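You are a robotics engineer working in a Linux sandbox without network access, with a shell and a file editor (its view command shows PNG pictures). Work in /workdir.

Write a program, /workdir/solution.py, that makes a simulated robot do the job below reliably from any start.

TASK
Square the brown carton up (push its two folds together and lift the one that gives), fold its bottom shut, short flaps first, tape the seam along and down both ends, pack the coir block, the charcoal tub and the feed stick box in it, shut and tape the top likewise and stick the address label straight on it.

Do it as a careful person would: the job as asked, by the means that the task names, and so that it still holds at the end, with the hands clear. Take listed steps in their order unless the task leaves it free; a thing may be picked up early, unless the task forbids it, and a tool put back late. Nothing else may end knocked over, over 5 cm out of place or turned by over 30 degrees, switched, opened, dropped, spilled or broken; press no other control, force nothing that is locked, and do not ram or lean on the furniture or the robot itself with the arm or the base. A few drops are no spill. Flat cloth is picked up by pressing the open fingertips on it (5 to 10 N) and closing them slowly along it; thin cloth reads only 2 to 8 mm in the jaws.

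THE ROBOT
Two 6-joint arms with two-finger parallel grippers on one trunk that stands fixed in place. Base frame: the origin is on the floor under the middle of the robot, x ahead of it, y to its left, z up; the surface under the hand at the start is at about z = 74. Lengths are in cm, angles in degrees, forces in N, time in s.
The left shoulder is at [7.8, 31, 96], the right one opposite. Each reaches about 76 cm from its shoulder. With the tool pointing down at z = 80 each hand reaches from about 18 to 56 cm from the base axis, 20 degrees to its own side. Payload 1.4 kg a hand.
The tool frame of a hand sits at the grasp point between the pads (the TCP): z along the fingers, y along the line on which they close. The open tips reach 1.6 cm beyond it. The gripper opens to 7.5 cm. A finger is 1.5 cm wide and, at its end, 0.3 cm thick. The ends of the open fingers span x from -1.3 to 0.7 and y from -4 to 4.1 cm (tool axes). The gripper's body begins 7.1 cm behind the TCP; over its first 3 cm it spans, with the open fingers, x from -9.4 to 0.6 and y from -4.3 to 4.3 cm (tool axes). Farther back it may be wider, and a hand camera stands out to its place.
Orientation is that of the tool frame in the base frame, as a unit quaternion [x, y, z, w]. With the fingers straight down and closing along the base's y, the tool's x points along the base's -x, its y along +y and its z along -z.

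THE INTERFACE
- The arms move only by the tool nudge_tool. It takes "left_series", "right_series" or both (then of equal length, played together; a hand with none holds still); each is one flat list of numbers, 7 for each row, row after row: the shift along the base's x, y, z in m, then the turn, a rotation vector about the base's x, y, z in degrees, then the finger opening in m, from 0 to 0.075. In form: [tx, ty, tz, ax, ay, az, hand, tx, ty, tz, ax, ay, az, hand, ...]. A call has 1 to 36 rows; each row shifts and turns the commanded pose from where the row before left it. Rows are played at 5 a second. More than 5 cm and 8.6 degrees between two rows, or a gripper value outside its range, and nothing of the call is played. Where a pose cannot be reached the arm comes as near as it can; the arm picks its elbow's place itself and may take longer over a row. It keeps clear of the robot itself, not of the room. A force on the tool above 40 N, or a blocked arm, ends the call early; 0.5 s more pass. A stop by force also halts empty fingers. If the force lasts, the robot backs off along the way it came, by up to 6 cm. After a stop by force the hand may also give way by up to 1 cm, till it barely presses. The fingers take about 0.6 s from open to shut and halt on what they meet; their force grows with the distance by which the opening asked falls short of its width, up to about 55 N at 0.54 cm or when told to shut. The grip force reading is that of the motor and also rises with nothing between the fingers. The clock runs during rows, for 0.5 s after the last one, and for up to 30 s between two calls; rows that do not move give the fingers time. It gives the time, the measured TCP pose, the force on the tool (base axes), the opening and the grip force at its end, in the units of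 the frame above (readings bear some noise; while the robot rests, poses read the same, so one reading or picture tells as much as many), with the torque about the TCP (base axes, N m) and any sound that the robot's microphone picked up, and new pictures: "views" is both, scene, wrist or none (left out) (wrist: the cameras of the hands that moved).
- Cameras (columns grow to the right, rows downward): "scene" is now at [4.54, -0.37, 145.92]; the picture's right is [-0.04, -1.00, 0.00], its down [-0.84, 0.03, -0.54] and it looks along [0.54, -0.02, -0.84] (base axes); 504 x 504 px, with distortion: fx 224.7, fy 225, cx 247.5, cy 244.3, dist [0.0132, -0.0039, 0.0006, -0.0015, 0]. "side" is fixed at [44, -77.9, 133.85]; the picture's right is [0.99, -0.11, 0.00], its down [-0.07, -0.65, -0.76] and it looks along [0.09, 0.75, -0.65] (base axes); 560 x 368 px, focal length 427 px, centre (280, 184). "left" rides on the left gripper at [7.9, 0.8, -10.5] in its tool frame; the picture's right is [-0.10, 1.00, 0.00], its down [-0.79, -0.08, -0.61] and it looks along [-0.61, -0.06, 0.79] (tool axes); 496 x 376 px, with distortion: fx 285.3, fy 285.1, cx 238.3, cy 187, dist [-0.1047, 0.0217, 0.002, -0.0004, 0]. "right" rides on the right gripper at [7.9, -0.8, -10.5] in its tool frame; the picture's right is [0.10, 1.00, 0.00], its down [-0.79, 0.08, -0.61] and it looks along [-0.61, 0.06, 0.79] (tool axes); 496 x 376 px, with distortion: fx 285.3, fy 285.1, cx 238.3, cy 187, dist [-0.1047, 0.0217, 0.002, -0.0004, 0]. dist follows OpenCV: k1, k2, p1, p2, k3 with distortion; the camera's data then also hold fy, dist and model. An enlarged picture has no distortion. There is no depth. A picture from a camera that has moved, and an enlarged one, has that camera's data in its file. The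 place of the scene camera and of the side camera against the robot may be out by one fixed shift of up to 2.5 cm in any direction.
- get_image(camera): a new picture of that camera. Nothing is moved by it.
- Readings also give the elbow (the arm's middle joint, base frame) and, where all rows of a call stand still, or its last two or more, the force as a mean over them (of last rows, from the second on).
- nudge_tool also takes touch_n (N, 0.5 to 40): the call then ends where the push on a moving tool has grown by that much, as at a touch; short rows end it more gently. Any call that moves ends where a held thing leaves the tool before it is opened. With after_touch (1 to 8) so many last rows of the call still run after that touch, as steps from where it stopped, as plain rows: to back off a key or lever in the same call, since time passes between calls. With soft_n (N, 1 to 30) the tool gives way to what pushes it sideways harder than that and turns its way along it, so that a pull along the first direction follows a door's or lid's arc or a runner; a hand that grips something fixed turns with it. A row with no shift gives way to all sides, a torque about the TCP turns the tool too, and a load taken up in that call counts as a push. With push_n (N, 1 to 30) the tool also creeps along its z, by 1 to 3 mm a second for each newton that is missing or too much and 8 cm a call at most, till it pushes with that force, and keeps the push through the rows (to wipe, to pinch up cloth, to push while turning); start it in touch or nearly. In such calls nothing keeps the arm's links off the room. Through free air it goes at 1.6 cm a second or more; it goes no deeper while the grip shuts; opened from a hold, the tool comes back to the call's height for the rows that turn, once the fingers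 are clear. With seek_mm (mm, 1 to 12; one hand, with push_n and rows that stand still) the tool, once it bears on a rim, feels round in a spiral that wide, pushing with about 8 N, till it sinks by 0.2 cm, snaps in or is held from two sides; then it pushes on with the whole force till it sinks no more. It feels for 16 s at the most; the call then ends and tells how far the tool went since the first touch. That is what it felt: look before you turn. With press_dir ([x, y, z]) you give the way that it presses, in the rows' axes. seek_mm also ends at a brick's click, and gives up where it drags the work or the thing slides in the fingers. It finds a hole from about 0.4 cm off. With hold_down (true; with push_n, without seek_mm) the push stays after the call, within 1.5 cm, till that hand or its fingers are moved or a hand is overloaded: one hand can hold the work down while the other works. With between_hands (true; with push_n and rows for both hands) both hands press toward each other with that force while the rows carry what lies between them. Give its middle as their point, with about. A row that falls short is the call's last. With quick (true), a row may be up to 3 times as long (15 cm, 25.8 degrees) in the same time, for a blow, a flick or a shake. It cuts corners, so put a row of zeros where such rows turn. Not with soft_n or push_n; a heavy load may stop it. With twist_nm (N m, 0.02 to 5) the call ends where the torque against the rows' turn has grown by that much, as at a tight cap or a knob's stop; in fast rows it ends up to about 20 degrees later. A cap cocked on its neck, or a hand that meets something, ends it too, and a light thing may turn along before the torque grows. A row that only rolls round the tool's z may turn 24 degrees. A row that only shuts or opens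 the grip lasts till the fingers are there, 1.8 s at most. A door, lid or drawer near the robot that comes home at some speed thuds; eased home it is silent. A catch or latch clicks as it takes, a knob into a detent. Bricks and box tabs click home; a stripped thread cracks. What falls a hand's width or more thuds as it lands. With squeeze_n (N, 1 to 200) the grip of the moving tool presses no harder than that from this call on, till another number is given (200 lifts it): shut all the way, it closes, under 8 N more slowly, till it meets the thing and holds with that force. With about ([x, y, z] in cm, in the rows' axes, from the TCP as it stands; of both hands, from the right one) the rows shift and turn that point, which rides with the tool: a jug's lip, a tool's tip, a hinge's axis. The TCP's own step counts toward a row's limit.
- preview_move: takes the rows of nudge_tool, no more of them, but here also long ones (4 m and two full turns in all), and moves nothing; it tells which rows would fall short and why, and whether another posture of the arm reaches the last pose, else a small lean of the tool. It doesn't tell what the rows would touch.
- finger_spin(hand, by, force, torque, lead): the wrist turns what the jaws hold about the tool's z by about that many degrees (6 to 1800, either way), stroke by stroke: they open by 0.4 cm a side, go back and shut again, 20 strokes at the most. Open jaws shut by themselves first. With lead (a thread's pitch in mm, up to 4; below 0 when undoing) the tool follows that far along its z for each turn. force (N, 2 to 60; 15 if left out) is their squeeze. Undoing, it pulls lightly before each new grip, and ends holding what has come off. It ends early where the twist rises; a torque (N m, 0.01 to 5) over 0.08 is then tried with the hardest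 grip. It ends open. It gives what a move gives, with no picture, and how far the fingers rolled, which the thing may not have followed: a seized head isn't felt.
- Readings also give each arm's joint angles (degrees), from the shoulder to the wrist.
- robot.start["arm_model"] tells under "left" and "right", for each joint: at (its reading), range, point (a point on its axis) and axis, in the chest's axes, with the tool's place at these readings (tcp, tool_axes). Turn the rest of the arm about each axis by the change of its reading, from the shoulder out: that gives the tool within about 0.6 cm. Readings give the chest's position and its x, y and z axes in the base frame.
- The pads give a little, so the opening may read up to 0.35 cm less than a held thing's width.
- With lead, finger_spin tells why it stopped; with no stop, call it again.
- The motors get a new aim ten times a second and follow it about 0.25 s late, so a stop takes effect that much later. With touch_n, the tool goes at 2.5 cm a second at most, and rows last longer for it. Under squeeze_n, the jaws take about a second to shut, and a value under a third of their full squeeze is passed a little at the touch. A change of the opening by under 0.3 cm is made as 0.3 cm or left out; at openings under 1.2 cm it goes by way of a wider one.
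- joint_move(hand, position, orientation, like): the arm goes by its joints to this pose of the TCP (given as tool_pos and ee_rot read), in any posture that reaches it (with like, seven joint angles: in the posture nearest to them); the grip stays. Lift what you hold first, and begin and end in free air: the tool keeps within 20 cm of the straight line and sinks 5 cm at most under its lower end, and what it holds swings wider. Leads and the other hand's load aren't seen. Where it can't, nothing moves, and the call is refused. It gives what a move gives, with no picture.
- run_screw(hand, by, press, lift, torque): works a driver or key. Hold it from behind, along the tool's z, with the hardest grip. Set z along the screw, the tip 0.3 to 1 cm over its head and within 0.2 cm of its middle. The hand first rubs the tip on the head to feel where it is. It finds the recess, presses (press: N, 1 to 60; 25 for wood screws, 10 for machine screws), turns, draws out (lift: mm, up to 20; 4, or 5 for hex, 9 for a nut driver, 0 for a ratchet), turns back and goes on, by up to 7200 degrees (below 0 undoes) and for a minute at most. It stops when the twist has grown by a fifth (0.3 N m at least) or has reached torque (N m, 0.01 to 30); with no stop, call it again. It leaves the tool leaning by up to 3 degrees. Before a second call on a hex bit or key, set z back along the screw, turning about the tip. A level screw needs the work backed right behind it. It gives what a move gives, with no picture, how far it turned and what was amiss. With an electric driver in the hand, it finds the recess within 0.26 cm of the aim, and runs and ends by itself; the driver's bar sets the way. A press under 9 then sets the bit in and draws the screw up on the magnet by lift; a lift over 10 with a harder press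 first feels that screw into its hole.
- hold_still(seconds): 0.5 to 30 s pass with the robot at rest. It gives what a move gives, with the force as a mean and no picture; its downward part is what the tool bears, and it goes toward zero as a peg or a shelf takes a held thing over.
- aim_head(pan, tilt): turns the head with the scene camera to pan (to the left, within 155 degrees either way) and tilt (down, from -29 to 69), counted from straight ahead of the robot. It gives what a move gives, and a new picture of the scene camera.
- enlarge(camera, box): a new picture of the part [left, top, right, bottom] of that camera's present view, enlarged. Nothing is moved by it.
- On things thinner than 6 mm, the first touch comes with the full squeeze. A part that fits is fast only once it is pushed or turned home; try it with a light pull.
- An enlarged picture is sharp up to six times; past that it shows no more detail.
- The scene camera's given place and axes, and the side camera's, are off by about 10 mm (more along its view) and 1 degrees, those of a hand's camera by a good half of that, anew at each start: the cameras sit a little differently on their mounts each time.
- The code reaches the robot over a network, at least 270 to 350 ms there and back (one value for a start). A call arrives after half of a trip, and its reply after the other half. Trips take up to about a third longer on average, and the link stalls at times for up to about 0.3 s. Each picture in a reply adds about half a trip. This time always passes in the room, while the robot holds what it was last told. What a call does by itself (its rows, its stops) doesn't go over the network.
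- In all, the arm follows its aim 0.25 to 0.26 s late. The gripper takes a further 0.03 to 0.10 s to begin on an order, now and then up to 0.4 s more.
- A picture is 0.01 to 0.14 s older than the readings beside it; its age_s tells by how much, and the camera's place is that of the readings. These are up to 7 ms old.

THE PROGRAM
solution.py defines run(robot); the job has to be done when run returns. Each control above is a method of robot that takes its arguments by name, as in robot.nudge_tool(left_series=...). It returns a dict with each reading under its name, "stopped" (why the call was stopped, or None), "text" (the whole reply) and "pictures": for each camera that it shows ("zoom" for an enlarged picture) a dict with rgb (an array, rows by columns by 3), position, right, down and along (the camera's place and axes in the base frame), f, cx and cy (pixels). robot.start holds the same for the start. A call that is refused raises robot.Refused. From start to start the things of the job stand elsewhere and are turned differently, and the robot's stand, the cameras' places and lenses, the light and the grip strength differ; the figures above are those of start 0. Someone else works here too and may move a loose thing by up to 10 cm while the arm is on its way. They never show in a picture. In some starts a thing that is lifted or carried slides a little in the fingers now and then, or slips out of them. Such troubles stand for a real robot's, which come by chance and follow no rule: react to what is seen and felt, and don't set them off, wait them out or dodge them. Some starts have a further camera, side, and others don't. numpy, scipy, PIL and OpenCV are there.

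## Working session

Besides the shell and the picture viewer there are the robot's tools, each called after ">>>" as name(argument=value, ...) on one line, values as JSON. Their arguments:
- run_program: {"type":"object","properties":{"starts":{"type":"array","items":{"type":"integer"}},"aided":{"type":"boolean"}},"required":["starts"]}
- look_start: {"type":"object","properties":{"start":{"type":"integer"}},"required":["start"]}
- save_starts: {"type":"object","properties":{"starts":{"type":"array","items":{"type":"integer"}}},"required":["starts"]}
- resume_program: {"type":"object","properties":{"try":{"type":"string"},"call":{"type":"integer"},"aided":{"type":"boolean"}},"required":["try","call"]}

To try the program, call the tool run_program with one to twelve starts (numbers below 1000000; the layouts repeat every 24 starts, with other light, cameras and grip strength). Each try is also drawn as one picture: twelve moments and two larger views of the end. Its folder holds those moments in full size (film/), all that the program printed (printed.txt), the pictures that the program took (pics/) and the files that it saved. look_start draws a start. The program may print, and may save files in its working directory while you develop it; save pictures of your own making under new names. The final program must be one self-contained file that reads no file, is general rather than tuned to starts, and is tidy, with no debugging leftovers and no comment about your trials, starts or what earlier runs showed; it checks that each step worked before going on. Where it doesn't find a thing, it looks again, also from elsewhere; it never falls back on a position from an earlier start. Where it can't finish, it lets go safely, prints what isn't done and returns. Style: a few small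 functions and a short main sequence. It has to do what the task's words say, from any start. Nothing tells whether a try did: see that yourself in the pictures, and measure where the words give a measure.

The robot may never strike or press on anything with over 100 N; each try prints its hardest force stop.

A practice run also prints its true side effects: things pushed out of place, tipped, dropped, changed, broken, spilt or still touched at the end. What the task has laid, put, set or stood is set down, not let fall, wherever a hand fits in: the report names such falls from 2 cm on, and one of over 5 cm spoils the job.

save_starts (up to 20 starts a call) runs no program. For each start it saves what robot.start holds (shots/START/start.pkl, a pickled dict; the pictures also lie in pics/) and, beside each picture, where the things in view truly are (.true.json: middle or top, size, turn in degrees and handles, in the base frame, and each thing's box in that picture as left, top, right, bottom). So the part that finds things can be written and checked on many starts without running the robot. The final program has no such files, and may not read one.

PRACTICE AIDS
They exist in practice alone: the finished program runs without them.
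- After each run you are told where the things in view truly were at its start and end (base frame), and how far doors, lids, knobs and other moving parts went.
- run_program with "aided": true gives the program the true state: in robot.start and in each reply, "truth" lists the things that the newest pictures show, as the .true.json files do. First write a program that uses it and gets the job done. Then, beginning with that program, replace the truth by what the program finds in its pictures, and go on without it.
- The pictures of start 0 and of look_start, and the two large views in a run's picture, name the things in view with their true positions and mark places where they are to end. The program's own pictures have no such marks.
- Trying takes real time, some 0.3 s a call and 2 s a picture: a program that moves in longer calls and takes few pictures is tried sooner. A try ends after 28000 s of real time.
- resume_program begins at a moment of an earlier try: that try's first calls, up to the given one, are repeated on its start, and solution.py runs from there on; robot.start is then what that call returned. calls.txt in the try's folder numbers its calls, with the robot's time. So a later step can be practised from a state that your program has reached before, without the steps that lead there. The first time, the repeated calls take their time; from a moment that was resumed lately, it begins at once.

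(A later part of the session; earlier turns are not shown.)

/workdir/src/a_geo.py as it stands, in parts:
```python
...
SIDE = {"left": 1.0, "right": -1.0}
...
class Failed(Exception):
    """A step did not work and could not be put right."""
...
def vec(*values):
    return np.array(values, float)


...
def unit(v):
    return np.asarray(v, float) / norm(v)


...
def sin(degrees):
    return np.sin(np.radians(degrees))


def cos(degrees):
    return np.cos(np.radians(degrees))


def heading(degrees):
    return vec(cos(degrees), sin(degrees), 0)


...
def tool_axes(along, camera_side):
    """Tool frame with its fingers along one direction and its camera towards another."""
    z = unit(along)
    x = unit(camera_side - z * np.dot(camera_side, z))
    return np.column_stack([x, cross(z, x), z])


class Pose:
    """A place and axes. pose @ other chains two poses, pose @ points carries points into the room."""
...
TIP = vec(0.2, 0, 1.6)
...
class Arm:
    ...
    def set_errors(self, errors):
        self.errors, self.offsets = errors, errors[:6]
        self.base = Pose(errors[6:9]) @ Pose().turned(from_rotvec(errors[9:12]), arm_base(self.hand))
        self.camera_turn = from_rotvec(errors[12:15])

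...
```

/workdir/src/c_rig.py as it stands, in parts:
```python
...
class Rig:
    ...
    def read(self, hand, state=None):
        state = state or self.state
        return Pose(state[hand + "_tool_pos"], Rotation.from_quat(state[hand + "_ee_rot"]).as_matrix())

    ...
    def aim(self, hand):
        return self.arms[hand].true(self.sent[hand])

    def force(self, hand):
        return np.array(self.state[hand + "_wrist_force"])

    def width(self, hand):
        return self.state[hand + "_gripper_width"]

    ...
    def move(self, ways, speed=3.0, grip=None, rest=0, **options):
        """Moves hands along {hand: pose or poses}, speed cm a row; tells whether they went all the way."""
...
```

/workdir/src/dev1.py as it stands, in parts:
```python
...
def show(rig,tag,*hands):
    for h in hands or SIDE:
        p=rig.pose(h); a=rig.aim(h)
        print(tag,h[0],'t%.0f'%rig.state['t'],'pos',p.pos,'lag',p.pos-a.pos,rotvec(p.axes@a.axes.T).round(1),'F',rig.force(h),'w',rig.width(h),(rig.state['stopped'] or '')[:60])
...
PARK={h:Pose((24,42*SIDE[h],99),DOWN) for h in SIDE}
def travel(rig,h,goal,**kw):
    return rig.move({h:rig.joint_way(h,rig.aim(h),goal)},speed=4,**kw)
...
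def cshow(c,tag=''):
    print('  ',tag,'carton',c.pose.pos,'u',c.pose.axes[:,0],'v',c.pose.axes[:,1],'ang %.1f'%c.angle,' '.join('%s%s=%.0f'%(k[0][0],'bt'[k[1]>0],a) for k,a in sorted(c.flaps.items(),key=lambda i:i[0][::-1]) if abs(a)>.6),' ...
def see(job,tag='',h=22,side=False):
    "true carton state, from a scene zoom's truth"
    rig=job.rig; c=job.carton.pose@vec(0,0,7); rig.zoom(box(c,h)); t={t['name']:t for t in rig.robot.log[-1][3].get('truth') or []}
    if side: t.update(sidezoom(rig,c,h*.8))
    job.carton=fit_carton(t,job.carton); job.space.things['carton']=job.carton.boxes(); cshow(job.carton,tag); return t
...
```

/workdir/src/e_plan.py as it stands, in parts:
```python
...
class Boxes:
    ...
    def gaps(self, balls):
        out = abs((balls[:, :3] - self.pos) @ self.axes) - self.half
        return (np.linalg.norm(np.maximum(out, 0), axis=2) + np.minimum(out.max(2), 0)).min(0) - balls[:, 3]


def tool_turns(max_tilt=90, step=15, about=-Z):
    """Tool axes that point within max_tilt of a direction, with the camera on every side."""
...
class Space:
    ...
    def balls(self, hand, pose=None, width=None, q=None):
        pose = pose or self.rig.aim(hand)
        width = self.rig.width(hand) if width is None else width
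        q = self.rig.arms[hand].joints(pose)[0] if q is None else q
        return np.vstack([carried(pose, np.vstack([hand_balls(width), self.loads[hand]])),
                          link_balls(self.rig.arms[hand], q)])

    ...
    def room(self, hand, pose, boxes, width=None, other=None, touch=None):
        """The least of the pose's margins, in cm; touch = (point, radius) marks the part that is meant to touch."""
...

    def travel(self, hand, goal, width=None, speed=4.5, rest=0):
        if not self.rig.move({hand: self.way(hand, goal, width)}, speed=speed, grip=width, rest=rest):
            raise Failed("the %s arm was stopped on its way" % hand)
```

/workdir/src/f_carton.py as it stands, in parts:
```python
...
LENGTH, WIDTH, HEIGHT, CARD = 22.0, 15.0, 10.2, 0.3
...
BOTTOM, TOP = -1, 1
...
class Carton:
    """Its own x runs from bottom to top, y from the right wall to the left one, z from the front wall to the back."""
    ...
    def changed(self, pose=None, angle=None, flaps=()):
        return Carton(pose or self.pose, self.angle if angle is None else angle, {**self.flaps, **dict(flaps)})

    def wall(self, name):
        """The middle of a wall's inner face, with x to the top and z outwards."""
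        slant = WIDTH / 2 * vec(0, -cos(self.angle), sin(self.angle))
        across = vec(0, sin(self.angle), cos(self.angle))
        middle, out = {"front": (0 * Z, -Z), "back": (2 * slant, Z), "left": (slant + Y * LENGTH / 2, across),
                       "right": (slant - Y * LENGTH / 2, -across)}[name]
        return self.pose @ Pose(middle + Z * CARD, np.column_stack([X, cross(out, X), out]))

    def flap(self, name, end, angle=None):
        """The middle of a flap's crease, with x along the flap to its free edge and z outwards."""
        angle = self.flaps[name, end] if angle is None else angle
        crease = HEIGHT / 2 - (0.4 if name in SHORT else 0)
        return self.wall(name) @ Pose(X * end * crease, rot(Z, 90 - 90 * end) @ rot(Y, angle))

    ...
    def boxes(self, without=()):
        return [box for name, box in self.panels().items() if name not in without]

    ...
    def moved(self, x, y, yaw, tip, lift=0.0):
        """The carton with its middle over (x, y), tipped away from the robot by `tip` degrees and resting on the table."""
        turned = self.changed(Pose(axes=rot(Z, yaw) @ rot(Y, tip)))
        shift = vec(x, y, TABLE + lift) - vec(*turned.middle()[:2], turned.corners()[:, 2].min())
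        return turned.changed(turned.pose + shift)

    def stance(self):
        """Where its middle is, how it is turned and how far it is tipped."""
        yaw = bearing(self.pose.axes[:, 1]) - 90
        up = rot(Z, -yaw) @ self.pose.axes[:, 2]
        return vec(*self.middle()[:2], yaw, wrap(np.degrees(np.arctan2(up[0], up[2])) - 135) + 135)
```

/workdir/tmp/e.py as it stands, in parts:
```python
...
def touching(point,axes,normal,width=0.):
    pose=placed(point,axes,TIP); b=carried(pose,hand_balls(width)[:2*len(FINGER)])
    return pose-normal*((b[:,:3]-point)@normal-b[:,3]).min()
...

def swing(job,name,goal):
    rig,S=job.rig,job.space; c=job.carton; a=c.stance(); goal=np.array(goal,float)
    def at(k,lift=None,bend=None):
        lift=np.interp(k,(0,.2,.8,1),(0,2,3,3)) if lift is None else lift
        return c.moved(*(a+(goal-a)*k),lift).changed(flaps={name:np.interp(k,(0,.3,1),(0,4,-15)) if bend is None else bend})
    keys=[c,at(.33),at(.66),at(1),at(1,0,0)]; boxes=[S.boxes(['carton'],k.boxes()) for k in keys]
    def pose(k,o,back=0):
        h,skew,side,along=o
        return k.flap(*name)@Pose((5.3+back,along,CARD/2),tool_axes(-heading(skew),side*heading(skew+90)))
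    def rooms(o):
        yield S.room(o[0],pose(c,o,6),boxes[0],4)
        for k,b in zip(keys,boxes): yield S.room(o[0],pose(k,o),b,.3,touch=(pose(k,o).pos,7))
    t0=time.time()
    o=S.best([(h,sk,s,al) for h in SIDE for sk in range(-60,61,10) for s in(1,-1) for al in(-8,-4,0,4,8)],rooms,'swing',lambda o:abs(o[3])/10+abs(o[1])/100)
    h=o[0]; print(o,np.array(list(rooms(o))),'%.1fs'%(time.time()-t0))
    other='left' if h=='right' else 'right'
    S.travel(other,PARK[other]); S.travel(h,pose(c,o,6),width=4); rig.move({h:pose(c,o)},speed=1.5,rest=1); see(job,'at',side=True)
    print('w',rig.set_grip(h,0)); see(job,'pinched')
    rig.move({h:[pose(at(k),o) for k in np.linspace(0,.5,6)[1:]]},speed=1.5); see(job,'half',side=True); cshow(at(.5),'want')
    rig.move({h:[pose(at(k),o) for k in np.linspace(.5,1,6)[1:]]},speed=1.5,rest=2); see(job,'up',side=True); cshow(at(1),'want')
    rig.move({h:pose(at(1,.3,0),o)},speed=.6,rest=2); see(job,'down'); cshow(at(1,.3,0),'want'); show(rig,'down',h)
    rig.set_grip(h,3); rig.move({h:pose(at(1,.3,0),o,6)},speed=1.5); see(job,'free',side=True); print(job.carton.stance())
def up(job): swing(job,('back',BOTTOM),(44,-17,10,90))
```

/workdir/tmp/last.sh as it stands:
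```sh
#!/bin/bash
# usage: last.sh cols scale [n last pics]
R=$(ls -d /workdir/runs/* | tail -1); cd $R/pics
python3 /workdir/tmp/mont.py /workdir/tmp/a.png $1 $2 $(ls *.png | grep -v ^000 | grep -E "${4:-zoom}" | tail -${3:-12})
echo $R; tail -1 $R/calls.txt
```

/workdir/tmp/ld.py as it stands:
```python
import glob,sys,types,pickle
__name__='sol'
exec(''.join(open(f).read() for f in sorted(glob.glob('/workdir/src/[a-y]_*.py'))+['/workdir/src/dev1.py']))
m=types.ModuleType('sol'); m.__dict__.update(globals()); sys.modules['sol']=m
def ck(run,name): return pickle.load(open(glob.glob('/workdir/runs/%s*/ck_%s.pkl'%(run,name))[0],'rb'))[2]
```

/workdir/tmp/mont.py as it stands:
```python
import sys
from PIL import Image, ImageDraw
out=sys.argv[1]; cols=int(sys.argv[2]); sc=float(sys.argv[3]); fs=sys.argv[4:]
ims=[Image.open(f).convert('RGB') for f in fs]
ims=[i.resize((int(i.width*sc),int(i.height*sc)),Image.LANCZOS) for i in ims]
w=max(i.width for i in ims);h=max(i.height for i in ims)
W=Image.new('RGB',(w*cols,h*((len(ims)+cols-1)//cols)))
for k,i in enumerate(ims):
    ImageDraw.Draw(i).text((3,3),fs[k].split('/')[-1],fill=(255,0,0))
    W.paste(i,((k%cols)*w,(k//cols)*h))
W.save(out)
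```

```bash
cd /workdir && cat > tmp/t.py <<'EOF'
exec(open('/workdir/tmp/ld.py').read())
job=ck('033','square'); rig=job.rig; S=job.space
for a in rig.arms.values(): a.set_errors(np.zeros(15))
S.things={'table':S.things['table']}
name=('back',BOTTOM)
for x,y in((38,-12),(45,-12),(45,-20),(52,-12),(52,-28)):
  for yaw in(-10,15):
    c=Carton(Pose(),90).moved(x,y,yaw,0); out=[]
    for h in SIDE:
      best=(-9,)
      for al in(0,25,45):
        keys=[c.changed(flaps={name:-al}),c.moved(x/2+19,y/2-7,yaw/2+5,35,.5).changed(flaps={name:-5}),c.moved(36,-14,10,62,.5).changed(flaps={name:-12}),c.moved(44,-14,10,90).changed(flaps={name:20})]
        B=[S.boxes(more=k.boxes()) for k in keys]
        pose=lambda k,o,back=0:k.flap(*name)@Pose((o[3]+back,o[2],CARD/2),tool_axes(-heading(o[0]),o[1]*heading(o[0]+90)))
        for o in [(sk,s,g,d) for sk in range(-60,61,15) for s in(1,-1) for g in(-8,0,8) for d in(4,6)]:
            r=[S.room(h,pose(keys[0],o,9.5-o[3]),B[0],4)]+[S.room(h,pose(k,o),b,.3,touch=(pose(k,o).pos,7)) for k,b in zip(keys,B)]
            best=max(best,(round(float(min(r)),1),-al,o,int(np.argmin(r))))
      out.append(best)
    print(x,y,yaw,out)
EOF
python3 tmp/t.py
```

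```text
38 -12 -10 [(1.9, -25, (-60, -1, -8, 6), 0), (1.8, -25, (30, 1, 0, 6), 0)]
38 -12 15 [(1.5, -45, (-60, -1, -8, 6), 0), (1.9, -25, (45, -1, 8, 6), 0)]
45 -12 -10 [(1.9, -25, (-60, -1, -8, 6), 0), (1.9, -45, (45, -1, 8, 6), 0)]
45 -12 15 [(1.9, -25, (-60, -1, -8, 6), 0), (1.9, -25, (45, -1, 8, 6), 0)]
45 -20 -10 [(1.9, -25, (-60, -1, -8, 6), 0), (1.9, -45, (45, -1, 8, 6), 0)]
45 -20 15 [(1.9, -25, (-60, -1, -8, 6), 0), (1.9, -25, (45, -1, 8, 6), 0)]
52 -12 -10 [(1.9, -25, (-60, -1, -8, 6), 0), (1.9, -25, (45, -1, 8, 6), 0)]
52 -12 15 [(1.9, -25, (-60, -1, -8, 6), 0), (1.9, -25, (45, -1, 8, 6), 0)]
52 -28 -10 [(1.9, -25, (-60, -1, -8, 6), 0), (1.9, -25, (45, -1, 8, 6), 0)]
52 -28 15 [(1.9, -25, (-60, -1, -8, 6), 0), (1.8, -25, (30, 1, -8, 6), 0)]
```

```bash
cd /workdir && python3 - <<'EOF'
s=open('tmp/e.py').read()
s=s[:s.index('def swing(job')]+'''
def swing(job,name,goal):
    rig,S=job.rig,job.space; c=job.carton; a=c.stance(); gx,gy,gyaw,gtip=goal
    def late(t,lift):
        p=vec(gx,gy,0)+heading(gyaw)*(7.8*sin(t)-12.7*cos(t)-7.8)
        return vec(p[0],p[1],gyaw,gtip-90+t,lift,np.interp(t,(62,90),(-12,20)))
    def state(s): return c.moved(*s[:5]).changed(flaps={name:s[5]})
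    first=vec(*a,0,-25); path=[state(s) for s in [*np.linspace(first,late(62,.7),8),late(70,.3),late(80,0),late(90,.1)]]
    keys=[path[i] for i in(0,4,7,10)]; boxes=[S.boxes(['carton'],k.boxes()) for k in keys]
    def pose(k,o):
        h,skew,side,along=o
        return k.flap(*name)@Pose((5.6,along,CARD/2),tool_axes(-heading(skew),side*heading(skew+90)))
    def entry(o,back): return Pose(pose(c,o).pos,pose(path[0],o).axes)@Pose(-Z*back)
    def rooms(o):
        yield S.room(o[0],entry(o,6),S.boxes(),5)
        for k,b in zip(keys,boxes): yield S.room(o[0],pose(k,o),b,.3,touch=(pose(k,o).pos,7))
    t0=time.time()
    o=S.best([(h,sk,s,al) for h in SIDE for sk in range(-60,61,15) for s in(1,-1) for al in(-8,-4,0,4,8)],rooms,'swing',lambda o:abs(o[3])/10+abs(o[1])/100)
    h=o[0]; print(o,np.array(list(rooms(o))),'%.1fs'%(time.time()-t0))
    other='left' if h=='right' else 'right'
    S.travel(other,PARK[other]); S.travel(h,entry(o,6),width=5); rig.move({h:entry(o,0)},speed=1.5,rest=1); see(job,'at',side=True)
    rig.move({h:pose(path[0],o)},speed=.5,grip=0,rest=2); print('w',rig.width(h)); see(job,'pinched')
    rig.move({h:[pose(k,o) for k in path[1:5]]},speed=1.5); see(job,'half'); cshow(path[4],'want')
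    rig.move({h:[pose(k,o) for k in path[5:8]]},speed=1.5); see(job,'up',side=True); cshow(path[7],'want')
    rig.move({h:[pose(k,o) for k in path[8:]]},speed=1,rest=2); see(job,'down',side=True); cshow(path[-1],'want'); show(rig,'down',h)
    e=path[-1].changed(flaps={name:8}); rig.move({h:pose(e,o)},grip=4,speed=.5,rest=1); rig.move({h:pose(e,o)@Pose(-Z*6)},speed=1.5); see(job,'free',side=True); print(job.carton.stance())
def up(job): swing(job,('back',BOTTOM),(44,-15,10,90))
'''
open('tmp/e.py','w').write(s)
EOF
./m up 033 square +v +away | cut -c1-150 | grep -v "^   .* carton"
```

```text
('right', 0, 1, 0) [3.08 2.57 2.57 2.57 2.57] 0.0s
w 0.0
down r t215 pos [ 49.71 -14.55  97.21] lag [0. 0. 0.] [-0. -0. -0.] F [-3.7  2.  -0.2] w 0.0 
   DRY: limit right [ 26.  47.  33.  92.   3. -76.] -4
[ 45.18 -19.72  -4.88   0.01]
-- up done, call 90, t 217

resume 033_start0 call 70
```

>>> resume_program(try="033_start0", call=70, aided=true)

```text
start 0: the program ran to its end; ended at 234 s after 21 calls; force stops 0; side effects: none; picture: runs/036_start0/film.png
truly, at the start (base frame, cm): coir block middle [48.6, 3.6, 75.8], turned 7.0 degrees; brown carton inside top [40.8, -13.5, 81.8], turned -93.0 degrees; charcoal tub middle [68.4, -2.0, 76.8], turned -6.0 degrees; feed stick box middle [50.8, 15.9, 75.5], turned -97.0 degrees; address label middle [62.9, 12.0, 81.5], turned -83.0 degrees; brown carton back bottom flap middle [35.5, -28.2, 75.1], turned to 0.0 degrees (shut 90.0, open 0.0); brown carton front bottom flap middle [36.3, -13.2, 74.2], turned to 0.0 degrees (shut 90.0, open 0.0); brown carton right bottom flap middle [35.7, -31.7, 74.4], turned to -0.0 degrees (shut 90.0, open 0.0); brown carton left bottom flap middle [36.9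, -9.7, 74.8], turned to 0.0 degrees (shut 90.0, open 0.0); brown carton back wall middle [44.4, -28.7, 75.1], turned to 178.0 degrees (shut 90.0, open 0.0); brown carton right wall middle [44.1, -32.2, 74.4], turned to 2.0 degrees (shut 90.0, open 0.0); brown carton left wall middle [45.4, -10.2, 74.8], turned to 2.0 degrees (shut 90.0, open 0.0); brown carton back top flap middle [53.2, -29.2, 75.1], turned to 0.0 degrees (shut 90.0, open 0.0); brown carton front top flap middle [54.1, -14.2, 74.2], turned to 0.0 degrees (shut 90.0, open 0.0); brown carton left top flap middle [53.9, -10.7, 74.8], turned to 0.0 degrees (shut 90.0, open 0.0); green tape gun middle [46.9, -49.0, 76.9], turned 5.0 degrees
truly, at the end (base frame, cm): brown carton middle [34.7, -15.5, 86.6], turned -80.0 degrees; coir block middle [48.8, 4.1, 75.8], turned 3.0 degrees; brown carton inside top [42.2, -14.2, 91.1], turned -80.0 degrees; charcoal tub middle [68.4, -2.0, 76.8], turned -6.0 degrees; feed stick box middle [50.8, 15.9, 75.5], turned -97.0 degrees; address label middle [62.9, 12.0, 81.5], turned -83.0 degrees; brown carton back bottom flap middle [49.7, -14.3, 95.5], turned to 5.1 degrees (shut 90.0, open 0.0); brown carton back wall middle [50.0, -14.3, 86.6], turned to 95.4 degrees (shut 90.0, open 0.0); brown carton right bottom flap middle [44.2, -25.9, 95.1], turned to -0.0 degrees (shut 90.0, open 0.0); brown carton left bottom flap middle [40.5, -3.9, 95.1], turned to 0.1 degrees (shut 90.0, open 0.0); brown carton front bottom flap middle [34.7, -15.5, 95.5], turned to 0.1 degrees (shut 90.0, open 0.0); brown carton right wall middle [44.2, -25.9, 86.6], turned to 84.6 degrees (shut 90.0, open 0.0); brown carton left wall middle [40.5, -3.9, 86.6], turned to 84.6 degrees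 (shut 90.0, open 0.0); brown carton back top flap middle [50.0, -14.3, 77.8], turned to -0.1 degrees (shut 90.0, open 0.0); brown carton right top flap middle [44.2, -25.9, 78.2], turned to -0.0 degrees (shut 90.0, open 0.0); brown carton left top flap middle [40.5, -3.9, 78.2], turned to 0.0 degrees (shut 90.0, open 0.0)
truly, parts that move: brown carton back bottom flap turns from 90 (shut) to 0 (open) degrees: 0 at the start, -18.1 to 18.7 on the way, 5.1 at the end; brown carton front bottom flap turns from 90 (shut) to 0 (open) degrees: 0 at the start, 0 to 0.1 on the way, 0.1 at the end; brown carton right bottom flap turns from 90 (shut) to 0 (open) degrees: -0 at the start, -0 to -0 on the way, -0 at the end; brown carton left bottom flap turns from 90 (shut) to 0 (open) degrees: 0 at the start, 0 to 0.1 on the way, 0.1 at the end; brown carton back wall turns from 90 (shut) to 0 (open) degrees: 178 at the start, 94.2 to 178 on the way, 95.4 at the end; brown carton right wall turns from 90 (shut) to 0 (open) degrees: 2 at the start, 2 to 85.8 on the way, 84.6 at the end; brown carton left wall turns from 90 (shut) to 0 (open) degrees: 2 at the start, 2 to 85.8 on the way, 84.6 at the end; brown carton back top flap turns from 90 (shut) to 0 (open) degrees: 0 at the start, -0.1 to 0 on the way, -0.1 at the end
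('right', 0, 1, 0) [3.08 2.57 2.57 2.57 2.57] 0.0s
   at carton [ 45.23 -19.16  74.07] u [ 1.   -0.09  0.  ] v [0.09 1.   0.  ] ang 85.8  err 0.08
w 0.27
   pinched carton [ 44.6  -18.72  74.48] u [ 0.99 -0.11 -0.07] v [ 0.11  0.99 -0.  ] ang 82.5 bb=-18 ft=4 err 0.09
   half carton [ 33.65 -16.83  82.63] u [ 0.72  0.03 -0.69] v [-0.05  1.   -0.  ] ang 82.5 bb=-8 ft=4 err 0.06
   want carton [ 36.1  -17.44  81.76] u [ 0.81  0.05 -0.58] v [-0.06  1.    0.  ] ang 85.8 bb=-18 err 0.00
   up carton [ 29.07 -16.28  86.6 ] u [ 0.4   0.06 -0.92] v [-0.16  0.99 -0.01] ang 82.5 bb=-7 ft=4 err 0.08
   want carton [ 30.37 -16.85  85.91] u [ 0.46  0.08 -0.88] v [-0.17  0.98  0.  ] ang 85.8 bb=-12 err 0.00
   down carton [ 35.96 -15.29  86.64] u [ 0.02  0.   -1.  ] v [-0.17  0.99  0.  ] ang 84.8 bb=19 ft=4 err 0.12
   want carton [ 36.24 -15.81  86.8 ] u [ 0.  0. -1.] v [-0.17  0.98  0.  ] ang 85.8 bb=20 err 0.00
down r t226 pos [ 49.59 -14.39  97.34] lag [-0.12  0.16  0.12] [ 0.4 -0.3 -0.3] F [1.  0.4 3. ] w 0.27 
  !! call 88 ['right hand out of reach, approached as far as the arm can: row 3 (row 3: joint 4 at its end (1 is at the shoulder); short by 1.7 cm and 0.0 degrees)'] [[25.9, 44.3, 0.0, 38.2, 88.3, 93.6, -75.6]]
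   free carton [ 34.58 -15.5   86.62] u [ 0. -0. -1.] v [-0.17  0.99 -0.  ] ang 84.6 bb=5 ft=4 err 0.07
[ 42.35 -14.89   9.68  89.97]
-- up done, call 90, t 230
```

```bash
cd /workdir
cat >> tmp/e.py <<'EOF'
def fold_pair(job,pairs,end,top,r=5.8,stops=(45,90)):
    rig,S=job.rig,job.space; c=job.carton; names=[(n,end) for n in pairs.values()]
    at=lambda a:c.changed(flaps={n:a for n in names})
    def pose(h,ax,a,gap=0):
        f=c.flap(pairs[h],end,a); return touching(f@vec(r,0,CARD+gap),ax,f.axes[:,2])
    a0=min(c.flaps[n] for n in names); keys=np.linspace(a0,top,4); boxes=[S.boxes(['carton'],at(a).boxes()) for a in keys]; ax={}
    for h in SIDE:
        def rooms(o):
            for a,b in zip(keys[::-1],boxes[::-1]):
                other=S.balls('left',pose('left',ax['left'],a),0) if ax else None
                p=pose(h,o,a); yield S.room(h,p,b,0,other,touch=(p@TIP,3.5))
        lean=unit(-Z-.7*SIDE[h]*c.pose.axes[:,1]); t0=time.time()
        o=S.best(tool_turns(45,15,lean),rooms,'fold',lambda o:2*(1-o[:,2]@lean)); print(h,o[:,2],o[:,0],np.array(list(rooms(o))),'%.1fs'%(time.time()-t0)); ax[h]=o
    for h in SIDE: S.travel(h,pose(h,ax[h],a0,2),width=0)
    last=a0; rig.move({h:pose(h,ax[h],a0) for h in SIDE},speed=1)
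    for a in (*stops,top):
        rig.move({h:[pose(h,ax[h],b) for b in np.linspace(last,a,6)[1:]] for h in SIDE},speed=1,rest=2); last=a; see(job,'%d'%a,side=a==top); print('     F',*[rig.force(h).round(0) for h in SIDE])
    rig.move({h:[pose(h,ax[h],b) for b in np.linspace(top,top-70,6)[1:]] for h in SIDE},speed=1.5); see(job,'back',side=True)
    rig.move({h:rig.aim(h)+Z*3-ax[h][:,2]*5 for h in SIDE}); see(job,'free')
def shorts(job): fold_pair(job,dict(left='left',right='right'),BOTTOM,140)
def longs(job): fold_pair(job,dict(left='front',right='back'),BOTTOM,91,5.3,(45,))
EOF
./m shorts,longs 036 up +v +away | cut -c1-150 | grep -v "^   .* carton"
```

```text
left [ 0.32 -0.43 -0.85] [-0.39  0.76 -0.53] [0.78 1.02 3.   4.63] 0.2s
right [ 0.13  0.45 -0.88] [0.   0.89 0.46] [1.52 1.07 3.   3.  ] 0.3s
     F [ 0.  1. -1.] [5. 3. 2.]
     F [ 0.  1. -1.] [5. 3. 2.]
     F [ 0.  1. -1.] [5. 3. 2.]
-- shorts done, call 106, t 251
left [ 0.32 -0.43 -0.85] [-0.95 -0.17 -0.27] [2.31 2.47 3.01 4.13] 0.0s
right [ 0.41  0.52 -0.75] [-0.84 -0.1  -0.53] [0.94 0.84 1.41 1.8 ] 0.3s
     F [ 0.  1. -1.] [5. 3. 2.]
     F [ 0.  1. -1.] [5. 3. 2.]
-- longs done, call 119, t 269

resume 036_start0 call 90
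```

>>> resume_program(try="036_start0", call=90, aided=true)

```text
start 0: the program ran to its end; ended at 268 s after 17 calls; force stops 0; side effects: swap carton back bottom is still touched; picture: runs/037_start0/film.png
truly, at the start (base frame, cm): coir block middle [48.6, 3.6, 75.8], turned 7.0 degrees; brown carton inside top [40.8, -13.5, 81.8], turned -93.0 degrees; charcoal tub middle [68.4, -2.0, 76.8], turned -6.0 degrees; feed stick box middle [50.8, 15.9, 75.5], turned -97.0 degrees; address label middle [62.9, 12.0, 81.5], turned -83.0 degrees; brown carton back bottom flap middle [35.5, -28.2, 75.1], turned to 0.0 degrees (shut 90.0, open 0.0); brown carton front bottom flap middle [36.3, -13.2, 74.2], turned to 0.0 degrees (shut 90.0, open 0.0); brown carton right bottom flap middle [35.7, -31.7, 74.4], turned to -0.0 degrees (shut 90.0, open 0.0); brown carton left bottom flap middle [36.9, -9.7, 74.8], turned to 0.0 degrees (shut 90.0, open 0.0); brown carton back wall middle [44.4, -28.7, 75.1], turned to 178.0 degrees (shut 90.0, open 0.0); brown carton right wall middle [44.1, -32.2, 74.4], turned to 2.0 degrees (shut 90.0, open 0.0); brown carton left wall middle [45.4, -10.2, 74.8], turned to 2.0 degrees (shut 90.0, open 0.0); brown carton back top flap middle [53.2, -29.2, 75.1], turned to 0.0 degrees (shut 90.0, open 0.0); brown carton front top flap middle [54.1, -14.2, 74.2], turned to 0.0 degrees (shut 90.0, open 0.0); brown carton left top flap middle [53.9, -10.7, 74.8], turned to 0.0 degrees (shut 90.0, open 0.0); green tape gun middle [46.9, -49.0, 76.9], turned 5.0 degrees
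truly, at the end (base frame, cm): brown carton middle [59.2, -27.5, 92.8], turned 86.0 degrees; coir block middle [48.8, 4.1, 75.8], turned 3.0 degrees; brown carton inside top [50.7, -26.8, 95.3], turned 86.0 degrees; charcoal tub middle [68.4, -2.0, 76.8], turned -6.0 degrees; feed stick box middle [50.8, 15.9, 75.5], turned -97.0 degrees; address label middle [62.9, 12.0, 81.5], turned -83.0 degrees; brown carton back bottom flap middle [43.1, -23.8, 97.8], turned to 8.7 degrees (shut 90.0, open 0.0); brown carton right bottom flap middle [50.7, -14.2, 98.7], turned to -1.5 degrees (shut 90.0, open 0.0); brown carton back wall middle [44.6, -24.3, 89.1], turned to 98.9 degrees (shut 90.0, open 0.0); brown carton left bottom flap middle [49.0, -36.6, 99.7], turned to 0.1 degrees (shut 90.0, open 0.0); brown carton front bottom flap middle [57.1, -27.0, 101.4], turned to 0.1 degrees (shut 90.0, open 0.0); brown carton right wall middle [52.7, -14.8, 90.5], turned to 81.1 degrees (shut 90.0, open 0.0); brown carton left wall middle [51.0, -37.1, 91.4], turned to 81.1 degrees (shut 90.0, open 0.0); brown carton back top flap middle [46.8, -24.9, 80.5], turned to 1.4 degrees (shut 90.0, open 0.0); brown carton right top flap middle [54.7, -15.3, 82.2], turned to 0.0 degrees (shut 90.0, open 0.0); brown carton left top flap middle [53.0, -37.6, 83.2], turned to -0.1 degrees (shut 90.0, open 0.0)
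truly, parts that move: brown carton back bottom flap turns from 90 (shut) to 0 (open) degrees: 0 at the start, -18.1 to 34.5 on the way, 8.7 at the end; brown carton front bottom flap turns from 90 (shut) to 0 (open) degrees: 0 at the start, 0 to 0.1 on the way, 0.1 at the end; brown carton right bottom flap turns from 90 (shut) to 0 (open) degrees: -0 at the start, -3.2 to -0 on the way, -1.5 at the end; brown carton left bottom flap turns from 90 (shut) to 0 (open) degrees: 0 at the start, 0 to 0.1 on the way, 0.1 at the end; brown carton back wall turns from 90 (shut) to 0 (open) degrees: 178 at the start, 94.2 to 178 on the way, 98.9 at the end; brown carton right wall turns from 90 (shut) to 0 (open) degrees: 2 at the start, 2 to 85.8 on the way, 81.1 at the end; brown carton left wall turns from 90 (shut) to 0 (open) degrees: 2 at the start, 2 to 85.8 on the way, 81.1 at the end; brown carton back top flap turns from 90 (shut) to 0 (open) degrees: 0 at the start, -0.1 to 8.2 on the way, 1.4 at the end
left [ 0.32 -0.43 -0.85] [-0.39  0.76 -0.53] [0.78 1.02 3.   4.63] 0.2s
right [ 0.13  0.45 -0.88] [0.   0.89 0.46] [1.52 1.07 3.   3.  ] 0.4s
   45 carton [ 60.12 -25.83  91.45] u [ 0.41 -0.01 -0.91] v [-0.05 -1.   -0.02] ang 79.3 bb=16 bt=8 ft=4 err 0.09
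     F [-2.  2. -2.] [-2.  1.  9.]
   90 carton [ 59.49 -23.61  93.15] u [ 0.7  -0.03 -0.71] v [-0.05 -1.   -0.  ] ang 80.3 bb=34 rb=-3 bt=7 ft=1 err 0.12
     F [1. 0. 2.] [-2. -1.  5.]
   140 carton [ 59.5  -20.15  93.48] u [ 0.72 -0.06 -0.69] v [-0.06 -1.    0.02] ang 81.0 bb=34 rb=-3 bt=7 ft=1 err 0.10
     F [ 2. -2. -0.] [ 1. -1.  3.]
   back carton [ 60.44 -24.05  93.18] u [ 0.64 -0.04 -0.77] v [-0.05 -1.    0.01] ang 81.1 bb=28 rb=-2 bt=6 ft=1 err 0.07
   free carton [ 59.32 -27.52  92.92] u [ 0.24 -0.06 -0.97] v [-0.07 -1.    0.04] ang 81.1 bb=9 rb=-2 bt=1 ft=1 err 0.09
-- shorts done, call 106, t 264
  no fold [[-0.16 -0.79  0.59]
 [-0.98  0.22  0.03]
 [-0.15 -0.57 -0.81]] [-10.5 -11.4 -13.3 -16.6]
  no fold [[ 0.16 -0.79  0.59]
 [-0.98 -0.17  0.03]
 [ 0.08 -0.59 -0.81]] [ -9.62 -10.49 -13.24 -16.65]
  no fold [[-0.15 -0.9   0.4 ]
 [-0.99  0.12 -0.11]
 [ 0.05 -0.41 -0.91]] [-10.84 -11.76 -13.31 -16.75]
Traceback (most recent call last):
  File "solution.py", line 983, in run
    step(job); job.rig.robot=None
    ~~~~^^^^^
  File "solution.py", line 955, in longs
    def longs(job): fold_pair(job,dict(left='front',right='back'),BOTTOM,91,5.3,(45,))
                    ~~~~~~~~~^^^^^^^^^^^^^^^^^^^^^^^^^^^^^^^^^^^^^^^^^^^^^^^^^^^^^^^^^
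  File "solution.py", line 947, in fold_pair
    o=S.best(tool_turns(45,15,lean),rooms,'fold',lambda o:2*(1-o[:,2]@lean)); print(h,o[:,2],o[:,0],np.array(list(rooms(o))),'%.1fs'%(time.time()-t0)); ax[h]=o
  File "solution.py", line 864, in _best2
    try: return _best(options,rooms,what,*a,**k)
                ~~~~~^^^^^^^^^^^^^^^^^^^^^^^^^^^
  File "solution.py", line 652, in best
    raise Failed("found no way to " + what)
sol.Failed: found no way to fold
```

```bash
cd /workdir && cat runs/037_start0/calls.txt | tail -18 | head -8; python3 - <<'EOF'
import glob,cv2,numpy as np
f=sorted(glob.glob('/workdir/runs/037_start0/film/*.png')); print([x[-11:] for x in f])
ims=[cv2.imread(x) for x in f]; print(ims[0].shape)
ims=[cv2.resize(i[100:340,130:450],None,fx=1.2,fy=1.2) for i in ims[:8]]
cv2.imwrite('/workdir/tmp/a.png',np.vstack([np.hstack(ims[:4]),np.hstack(ims[4:8])]))
EOF
```

```text
90 231.0 s enlarge
91 236.2 s nudge_tool
92 244.4 s nudge_tool
93 247.1 s nudge_tool
94 248.3 s nudge_tool
95 251.8 s nudge_tool
96 252.1 s enlarge
97 254.6 s nudge_tool
['00_194s.png', '01_208s.png', '02_208s.png', '03_221s.png', '04_221s.png', '05_236s.png', '06_236s.png', '07_252s.png', '08_252s.png', '09_267s.png', '10_267s.png', '11_268s.png']
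(400, 640, 3)
```

View /workdir/tmp/a.png

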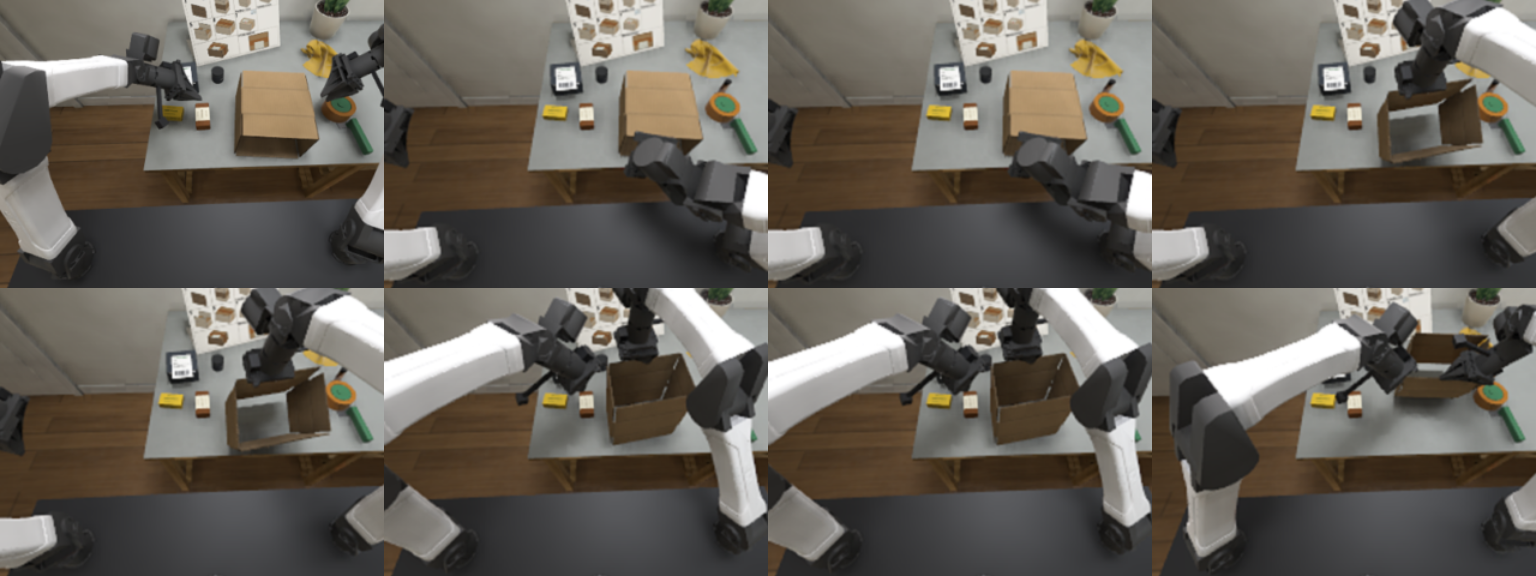

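```bash
cd /workdir && python3 - <<'EOF'
s=open('src/e_plan.py').read()
s=s[:s.index('    def travel(self')]+'''    def travel(self, hand, goal, width=None, speed=4.5, rest=0):
        """Takes the hand to the goal; its opening changes on the way, where there is the most room."""
        before = self.rig.width(hand)
        way = self.way(hand, goal, before if width is None else max(before, width))
        legs = [(way, width, rest)]
        if width is not None and abs(width - before) > 0.5:
            boxes = self.boxes()
            rooms = [min(4, boxes.gaps(self.balls(hand, pose)).min()) for pose in [self.rig.aim(hand)] + way[:-1]]
            split = int(np.argmax(rooms))
            legs = [(way[:split], None, 0), (way[split:], width, rest)]
        for poses, grip, rows in legs:
            if poses and not self.rig.move({hand: poses}, speed=speed, grip=grip, rest=rows):
                raise Failed("the %s arm was stopped on its way" % hand)
'''
open('src/e_plan.py','w').write(s)
s=open('tmp/e.py').read()
s=s.replace("def shorts(job): fold_pair","def shorts(job):\n    rig=job.rig; rig.move({'right':rig.aim('right')+vec(-5,0,2)}); fold_pair")
open('tmp/e.py','w').write(s)
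EOF
./m shorts,longs 036 up +away
```

```text
-- shorts done, call 108, t 252
-- longs done, call 121, t 269
resume 036_start0 call 90
```

>>> resume_program(try="036_start0", call=90, aided=true)

```text
start 0: the program ran to its end; ended at 270 s after 19 calls; force stops 0; side effects: none; picture: runs/038_start0/film.png
truly, at the start (base frame, cm): coir block middle [48.6, 3.6, 75.8], turned 7.0 degrees; brown carton inside top [40.8, -13.5, 81.8], turned -93.0 degrees; charcoal tub middle [68.4, -2.0, 76.8], turned -6.0 degrees; feed stick box middle [50.8, 15.9, 75.5], turned -97.0 degrees; address label middle [62.9, 12.0, 81.5], turned -83.0 degrees; brown carton back bottom flap middle [35.5, -28.2, 75.1], turned to 0.0 degrees (shut 90.0, open 0.0); brown carton front bottom flap middle [36.3, -13.2, 74.2], turned to 0.0 degrees (shut 90.0, open 0.0); brown carton right bottom flap middle [35.7, -31.7, 74.4], turned to -0.0 degrees (shut 90.0, open 0.0); brown carton left bottom flap middle [36.9, -9.7, 74.8], turned to 0.0 degrees (shut 90.0, open 0.0); brown carton back wall middle [44.4, -28.7, 75.1], turned to 178.0 degrees (shut 90.0, open 0.0); brown carton right wall middle [44.1, -32.2, 74.4], turned to 2.0 degrees (shut 90.0, open 0.0); brown carton left wall middle [45.4, -10.2, 74.8], turned to 2.0 degrees (shut 90.0, open 0.0); brown carton back top flap middle [53.2, -29.2, 75.1], turned to 0.0 degrees (shut 90.0, open 0.0); brown carton front top flap middle [54.1, -14.2, 74.2], turned to 0.0 degrees (shut 90.0, open 0.0); brown carton left top flap middle [53.9, -10.7, 74.8], turned to 0.0 degrees (shut 90.0, open 0.0); green tape gun middle [46.9, -49.0, 76.9], turned 5.0 degrees
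truly, at the end (base frame, cm): brown carton middle [50.5, -20.2, 86.6], turned -30.0 degrees; coir block middle [48.8, 4.1, 75.8], turned 3.0 degrees; brown carton inside top [54.3, -13.5, 91.1], turned -30.0 degrees; charcoal tub middle [68.4, -2.0, 76.8], turned -6.0 degrees; feed stick box middle [50.8, 15.9, 75.5], turned -97.0 degrees; address label middle [62.9, 12.0, 81.5], turned -83.0 degrees; brown carton front bottom flap middle [50.5, -20.2, 95.5], turned to 0.1 degrees (shut 90.0, open 0.0); brown carton left bottom flap middle [47.0, -10.0, 95.1], turned to 1.5 degrees (shut 90.0, open 0.0); brown carton left wall middle [47.0, -9.9, 86.6], turned to 66.1 degrees (shut 90.0, open 0.0); brown carton back bottom flap middle [62.6, -11.2, 95.5], turned to 5.1 degrees (shut 90.0, open 0.0); brown carton right bottom flap middle [66.3, -21.2, 95.1], turned to -0.8 degrees (shut 90.0, open 0.0); brown carton left top flap middle [47.0, -9.9, 78.2], turned to 0.0 degrees (shut 90.0, open 0.0); brown carton front top flap middle [50.4, -20.2, 77.8], turned to -1.0 degrees (shut 90.0, open 0.0); brown carton right wall middle [66.3, -21.2, 86.6], turned to 66.1 degrees (shut 90.0, open 0.0); brown carton back wall middle [62.7, -11.0, 86.6], turned to 113.9 degrees (shut 90.0, open 0.0); brown carton right top flap middle [66.3, -21.2, 78.2], turned to -0.0 degrees (shut 90.0, open 0.0)
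truly, parts that move: brown carton back bottom flap turns from 90 (shut) to 0 (open) degrees: 0 at the start, 0 to 5.1 on the way, 5.1 at the end; brown carton front bottom flap turns from 90 (shut) to 0 (open) degrees: 0 at the start, -0.1 to 0.1 on the way, 0.1 at the end; brown carton right bottom flap turns from 90 (shut) to 0 (open) degrees: -0 at the start, -0.8 to -0 on the way, -0.8 at the end; brown carton left bottom flap turns from 90 (shut) to 0 (open) degrees: 0 at the start, 0 to 3.5 on the way, 1.5 at the end; brown carton back wall turns from 90 (shut) to 0 (open) degrees: 178 at the start, 95.4 to 178 on the way, 113.9 at the end; brown carton right wall turns from 90 (shut) to 0 (open) degrees: 2 at the start, 2 to 84.6 on the way, 66.1 at the end; brown carton left wall turns from 90 (shut) to 0 (open) degrees: 2 at the start, 2 to 84.6 on the way, 66.1 at the end; brown carton back top flap turns from 90 (shut) to 0 (open) degrees: 0 at the start, -0.1 to 1.7 on the way, 1.3 at the end
left [ 0.32 -0.43 -0.85] [-0.39  0.76 -0.53] [0.78 1.02 3.   4.63] 0.3s
right [ 0.13  0.45 -0.88] [0.   0.89 0.46] [1.52 1.07 3.   3.  ] 0.7s
   45 carton [ 40.2  -18.18  86.64] u [-0. -0. -1.] v [-0.69  0.73 -0.  ] ang 55.9 bb=5 lb=4 rb=-1 err 0.07
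     F [0. 1. 2.] [ 1. -0.  0.]
   90 carton [ 44.93 -20.71  86.64] u [-0. -0. -1.] v [-0.87  0.5  -0.  ] ang 60.0 bb=5 lb=3 rb=-1 bt=1 err 0.08
     F [-0.  0.  1.] [ 0. -0.  2.]
   140 carton [ 50.24 -19.91  86.63] u [ 0.  0. -1.] v [-0.87  0.5   0.  ] ang 65.0 bb=5 lb=2 rb=-1 bt=2 ft=-1 err 0.07
     F [-0.  0.  1.] [ 1. -1.  0.]
   back carton [ 50.42 -20.25  86.63] u [-0.  0. -1.] v [-0.87  0.5   0.  ] ang 66.1 bb=5 lb=2 rb=-1 bt=1 ft=-1 err 0.08
   free carton [ 50.42 -20.25  86.63] u [-0. -0. -1.] v [-0.87  0.5  -0.  ] ang 66.1 bb=5 lb=2 rb=-1 bt=1 ft=-1 err 0.09
-- shorts done, call 108, t 266
  no fold [[ 0.22  0.15  0.96]
 [ 0.64 -0.77 -0.03]
 [ 0.74  0.62 -0.27]] [-0.13  0.14  0.35 -0.15]
  no fold [[-0.44  0.79  0.43]
 [ 0.36  0.59 -0.72]
 [-0.82 -0.16 -0.54]] [-0.59  0.08  0.42 -0.59]
  no fold [[-0.57  0.17  0.81]
 [-0.33  0.85 -0.41]
 [-0.76 -0.5  -0.42]] [-0.59 -0.77 -0.03  1.23]
Traceback (most recent call last):
  File "solution.py", line 993, in run
    step(job); job.rig.robot=None
    ~~~~^^^^^
  File "solution.py", line 965, in longs
    def longs(job): fold_pair(job,dict(left='front',right='back'),BOTTOM,91,5.3,(45,))
                    ~~~~~~~~~^^^^^^^^^^^^^^^^^^^^^^^^^^^^^^^^^^^^^^^^^^^^^^^^^^^^^^^^^
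  File "solution.py", line 956, in fold_pair
    o=S.best(tool_turns(45,15,lean),rooms,'fold',lambda o:2*(1-o[:,2]@lean)); print(h,o[:,2],o[:,0],np.array(list(rooms(o))),'%.1fs'%(time.time()-t0)); ax[h]=o
  File "solution.py", line 873, in _best2
    try: return _best(options,rooms,what,*a,**k)
                ~~~~~^^^^^^^^^^^^^^^^^^^^^^^^^^^
  File "solution.py", line 652, in best
    raise Failed("found no way to " + what)
sol.Failed: found no way to fold
```

```bash
cd /workdir && cat > tmp/film.py <<'EOF'
import glob,cv2,sys,numpy as np
R=sorted(glob.glob('/workdir/runs/*'))[-1]
f=sorted(glob.glob(R+'/film/*.png')); seen={}
for x in f: seen[x.split('_')[-1]]=x
f=list(seen.values())[-int(sys.argv[1] if sys.argv[1:] else 8):]
ims=[]
for x in f:
    i=cv2.resize(cv2.imread(x)[100:300,200:470],None,fx=1.4,fy=1.4); cv2.putText(i,x.split('_')[-1][:-4],(3,14),0,.5,(0,0,255)); ims.append(i)
while len(ims)%4: ims.append(ims[0]*0)
cv2.imwrite('/workdir/tmp/b.png',np.vstack([np.hstack(ims[i:i+4]) for i in range(0,len(ims),4)]))
EOF
python3 tmp/film.py; tmp/last.sh 3 0.7 6
```

```text
/workdir/runs/038_start0
109 270.1 s aim_head
```

View /workdir/tmp/b.png

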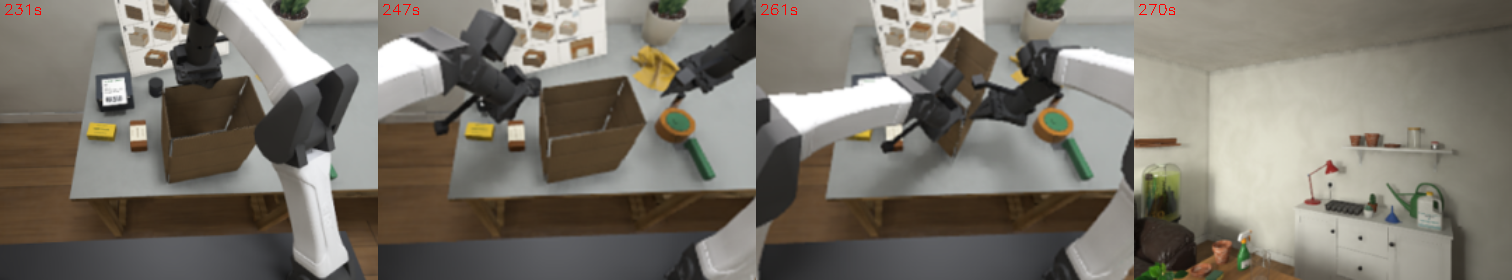

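View /workdir/tmp/a.png

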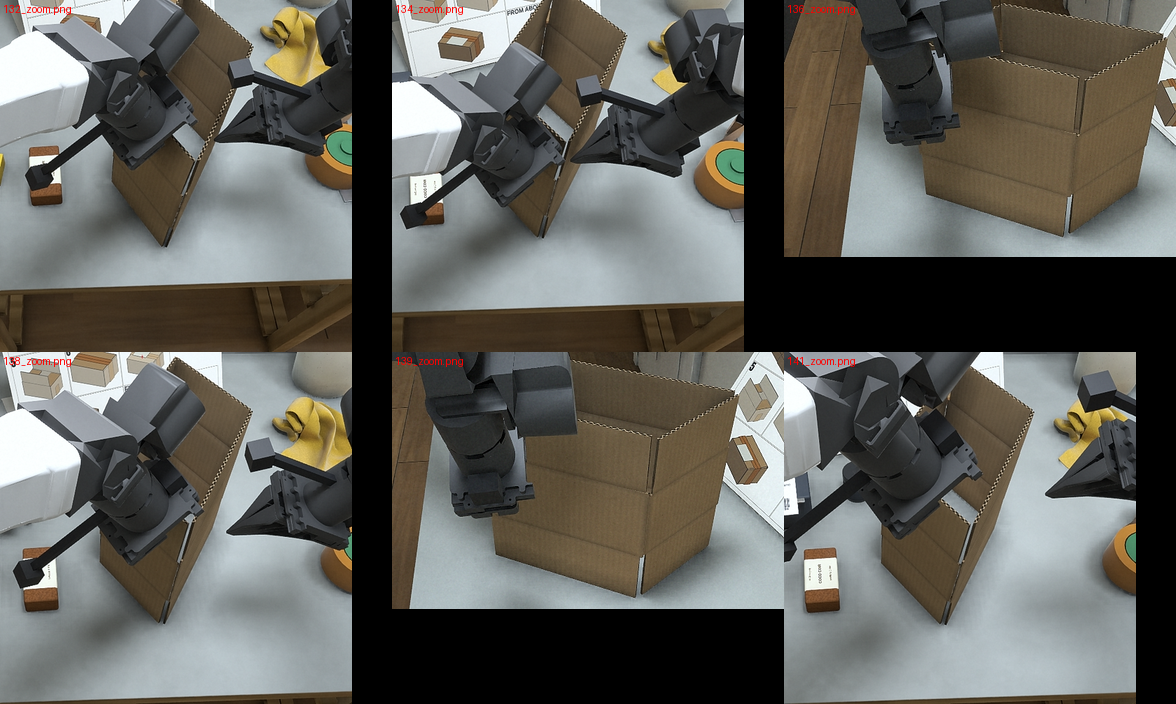

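```bash
cd /workdir && python3 - <<'EOF'
s=open('tmp/e.py').read()
s=s[:s.index('def fold_pair(job')]+'''
def fold_pair(job,pairs,end,top,r=5.8,stops=(45,90),W=7):
    rig,S=job.rig,job.space; c=job.carton; names=[(n,end) for n in pairs.values()]
    at=lambda a:c.changed(flaps={n:a for n in names})
    def pose(h,ax,a,gap=0):
        f=c.flap(pairs[h],end,a); return touching(f@vec(r,0,CARD+gap),ax,f.axes[:,2],W)
    a0=min(c.flaps[n] for n in names); keys=np.linspace(a0,top,4); boxes=[S.boxes(['carton'],at(a).boxes()) for a in keys]; ax={}
    for h in SIDE:
        def rooms(o):
            for a,b in zip(keys[::-1],boxes[::-1]):
                other=S.balls('left',pose('left',ax['left'],a),W) if ax else None
                p=pose(h,o,a); yield S.room(h,p,b,W,other,touch=(p@TIP,5.5))
        n=c.wall(pairs[h]).axes[:,2]; t0=time.time()
        o=S.best([tool_axes(-Z*cos(t)-n*sin(t),n*s) for t in range(10,60,5) for s in(1,-1)],rooms,'fold',lambda o:2*abs(o[2,2]+cos(35))); print(h,o[:,2],o[:,0],np.array(list(rooms(o))),'%.1fs'%(time.time()-t0)); ax[h]=o
    for h in SIDE: S.travel(h,pose(h,ax[h],a0,2),width=W)
    last=a0; rig.move({h:pose(h,ax[h],a0,.5) for h in SIDE},speed=1,rest=3); print('     F',*[rig.force(h).round(1) for h in SIDE])
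    for a in (*stops,top):
        rig.move({h:[pose(h,ax[h],b) for b in np.linspace(last,a,4)[1:]] for h in SIDE},speed=.7,rest=3); last=a; see(job,'%d'%a,side=a==top); print('     F',*[rig.force(h).round(1) for h in SIDE],*[rig.pose(h)@TIP-rig.aim(h)@TIP for h in SIDE])
        if job.carton.angle<70: return
    rig.move({h:[pose(h,ax[h],b) for b in np.linspace(top,top-70,6)[1:]] for h in SIDE},speed=1.5); see(job,'back',side=True)
    rig.move({h:rig.aim(h)+Z*3-ax[h][:,2]*4 for h in SIDE}); see(job,'free')
def off(job): rig=job.rig; rig.move({'right':rig.aim('right')+vec(-5,0,2)}); job.space.travel('right',PARK['right']); see(job)
def shorts(job): fold_pair(job,dict(left='left',right='right'),BOTTOM,135,stops=(5,15,30,60,90,115))
def longs(job): fold_pair(job,dict(left='front',right='back'),BOTTOM,91,5.3,(45,))
'''
open('tmp/e.py','w').write(s)
EOF
./m off,shorts 036 up +away +v | cut -c1-150 | grep -v "^   .* \(carton\|F\)"
```

```text
-- off done, call 93, t 237
left [ 0.04 -0.57 -0.82] [-0.06  0.82 -0.57] [0.92 1.2  2.   5.12] 0.0s
right [-0.04  0.5  -0.87] [-0.06  0.86  0.5 ] [0.5  0.94 1.75 0.6 ] 0.0s
-- shorts done, call 116, t 260

resume 036_start0 call 90
```

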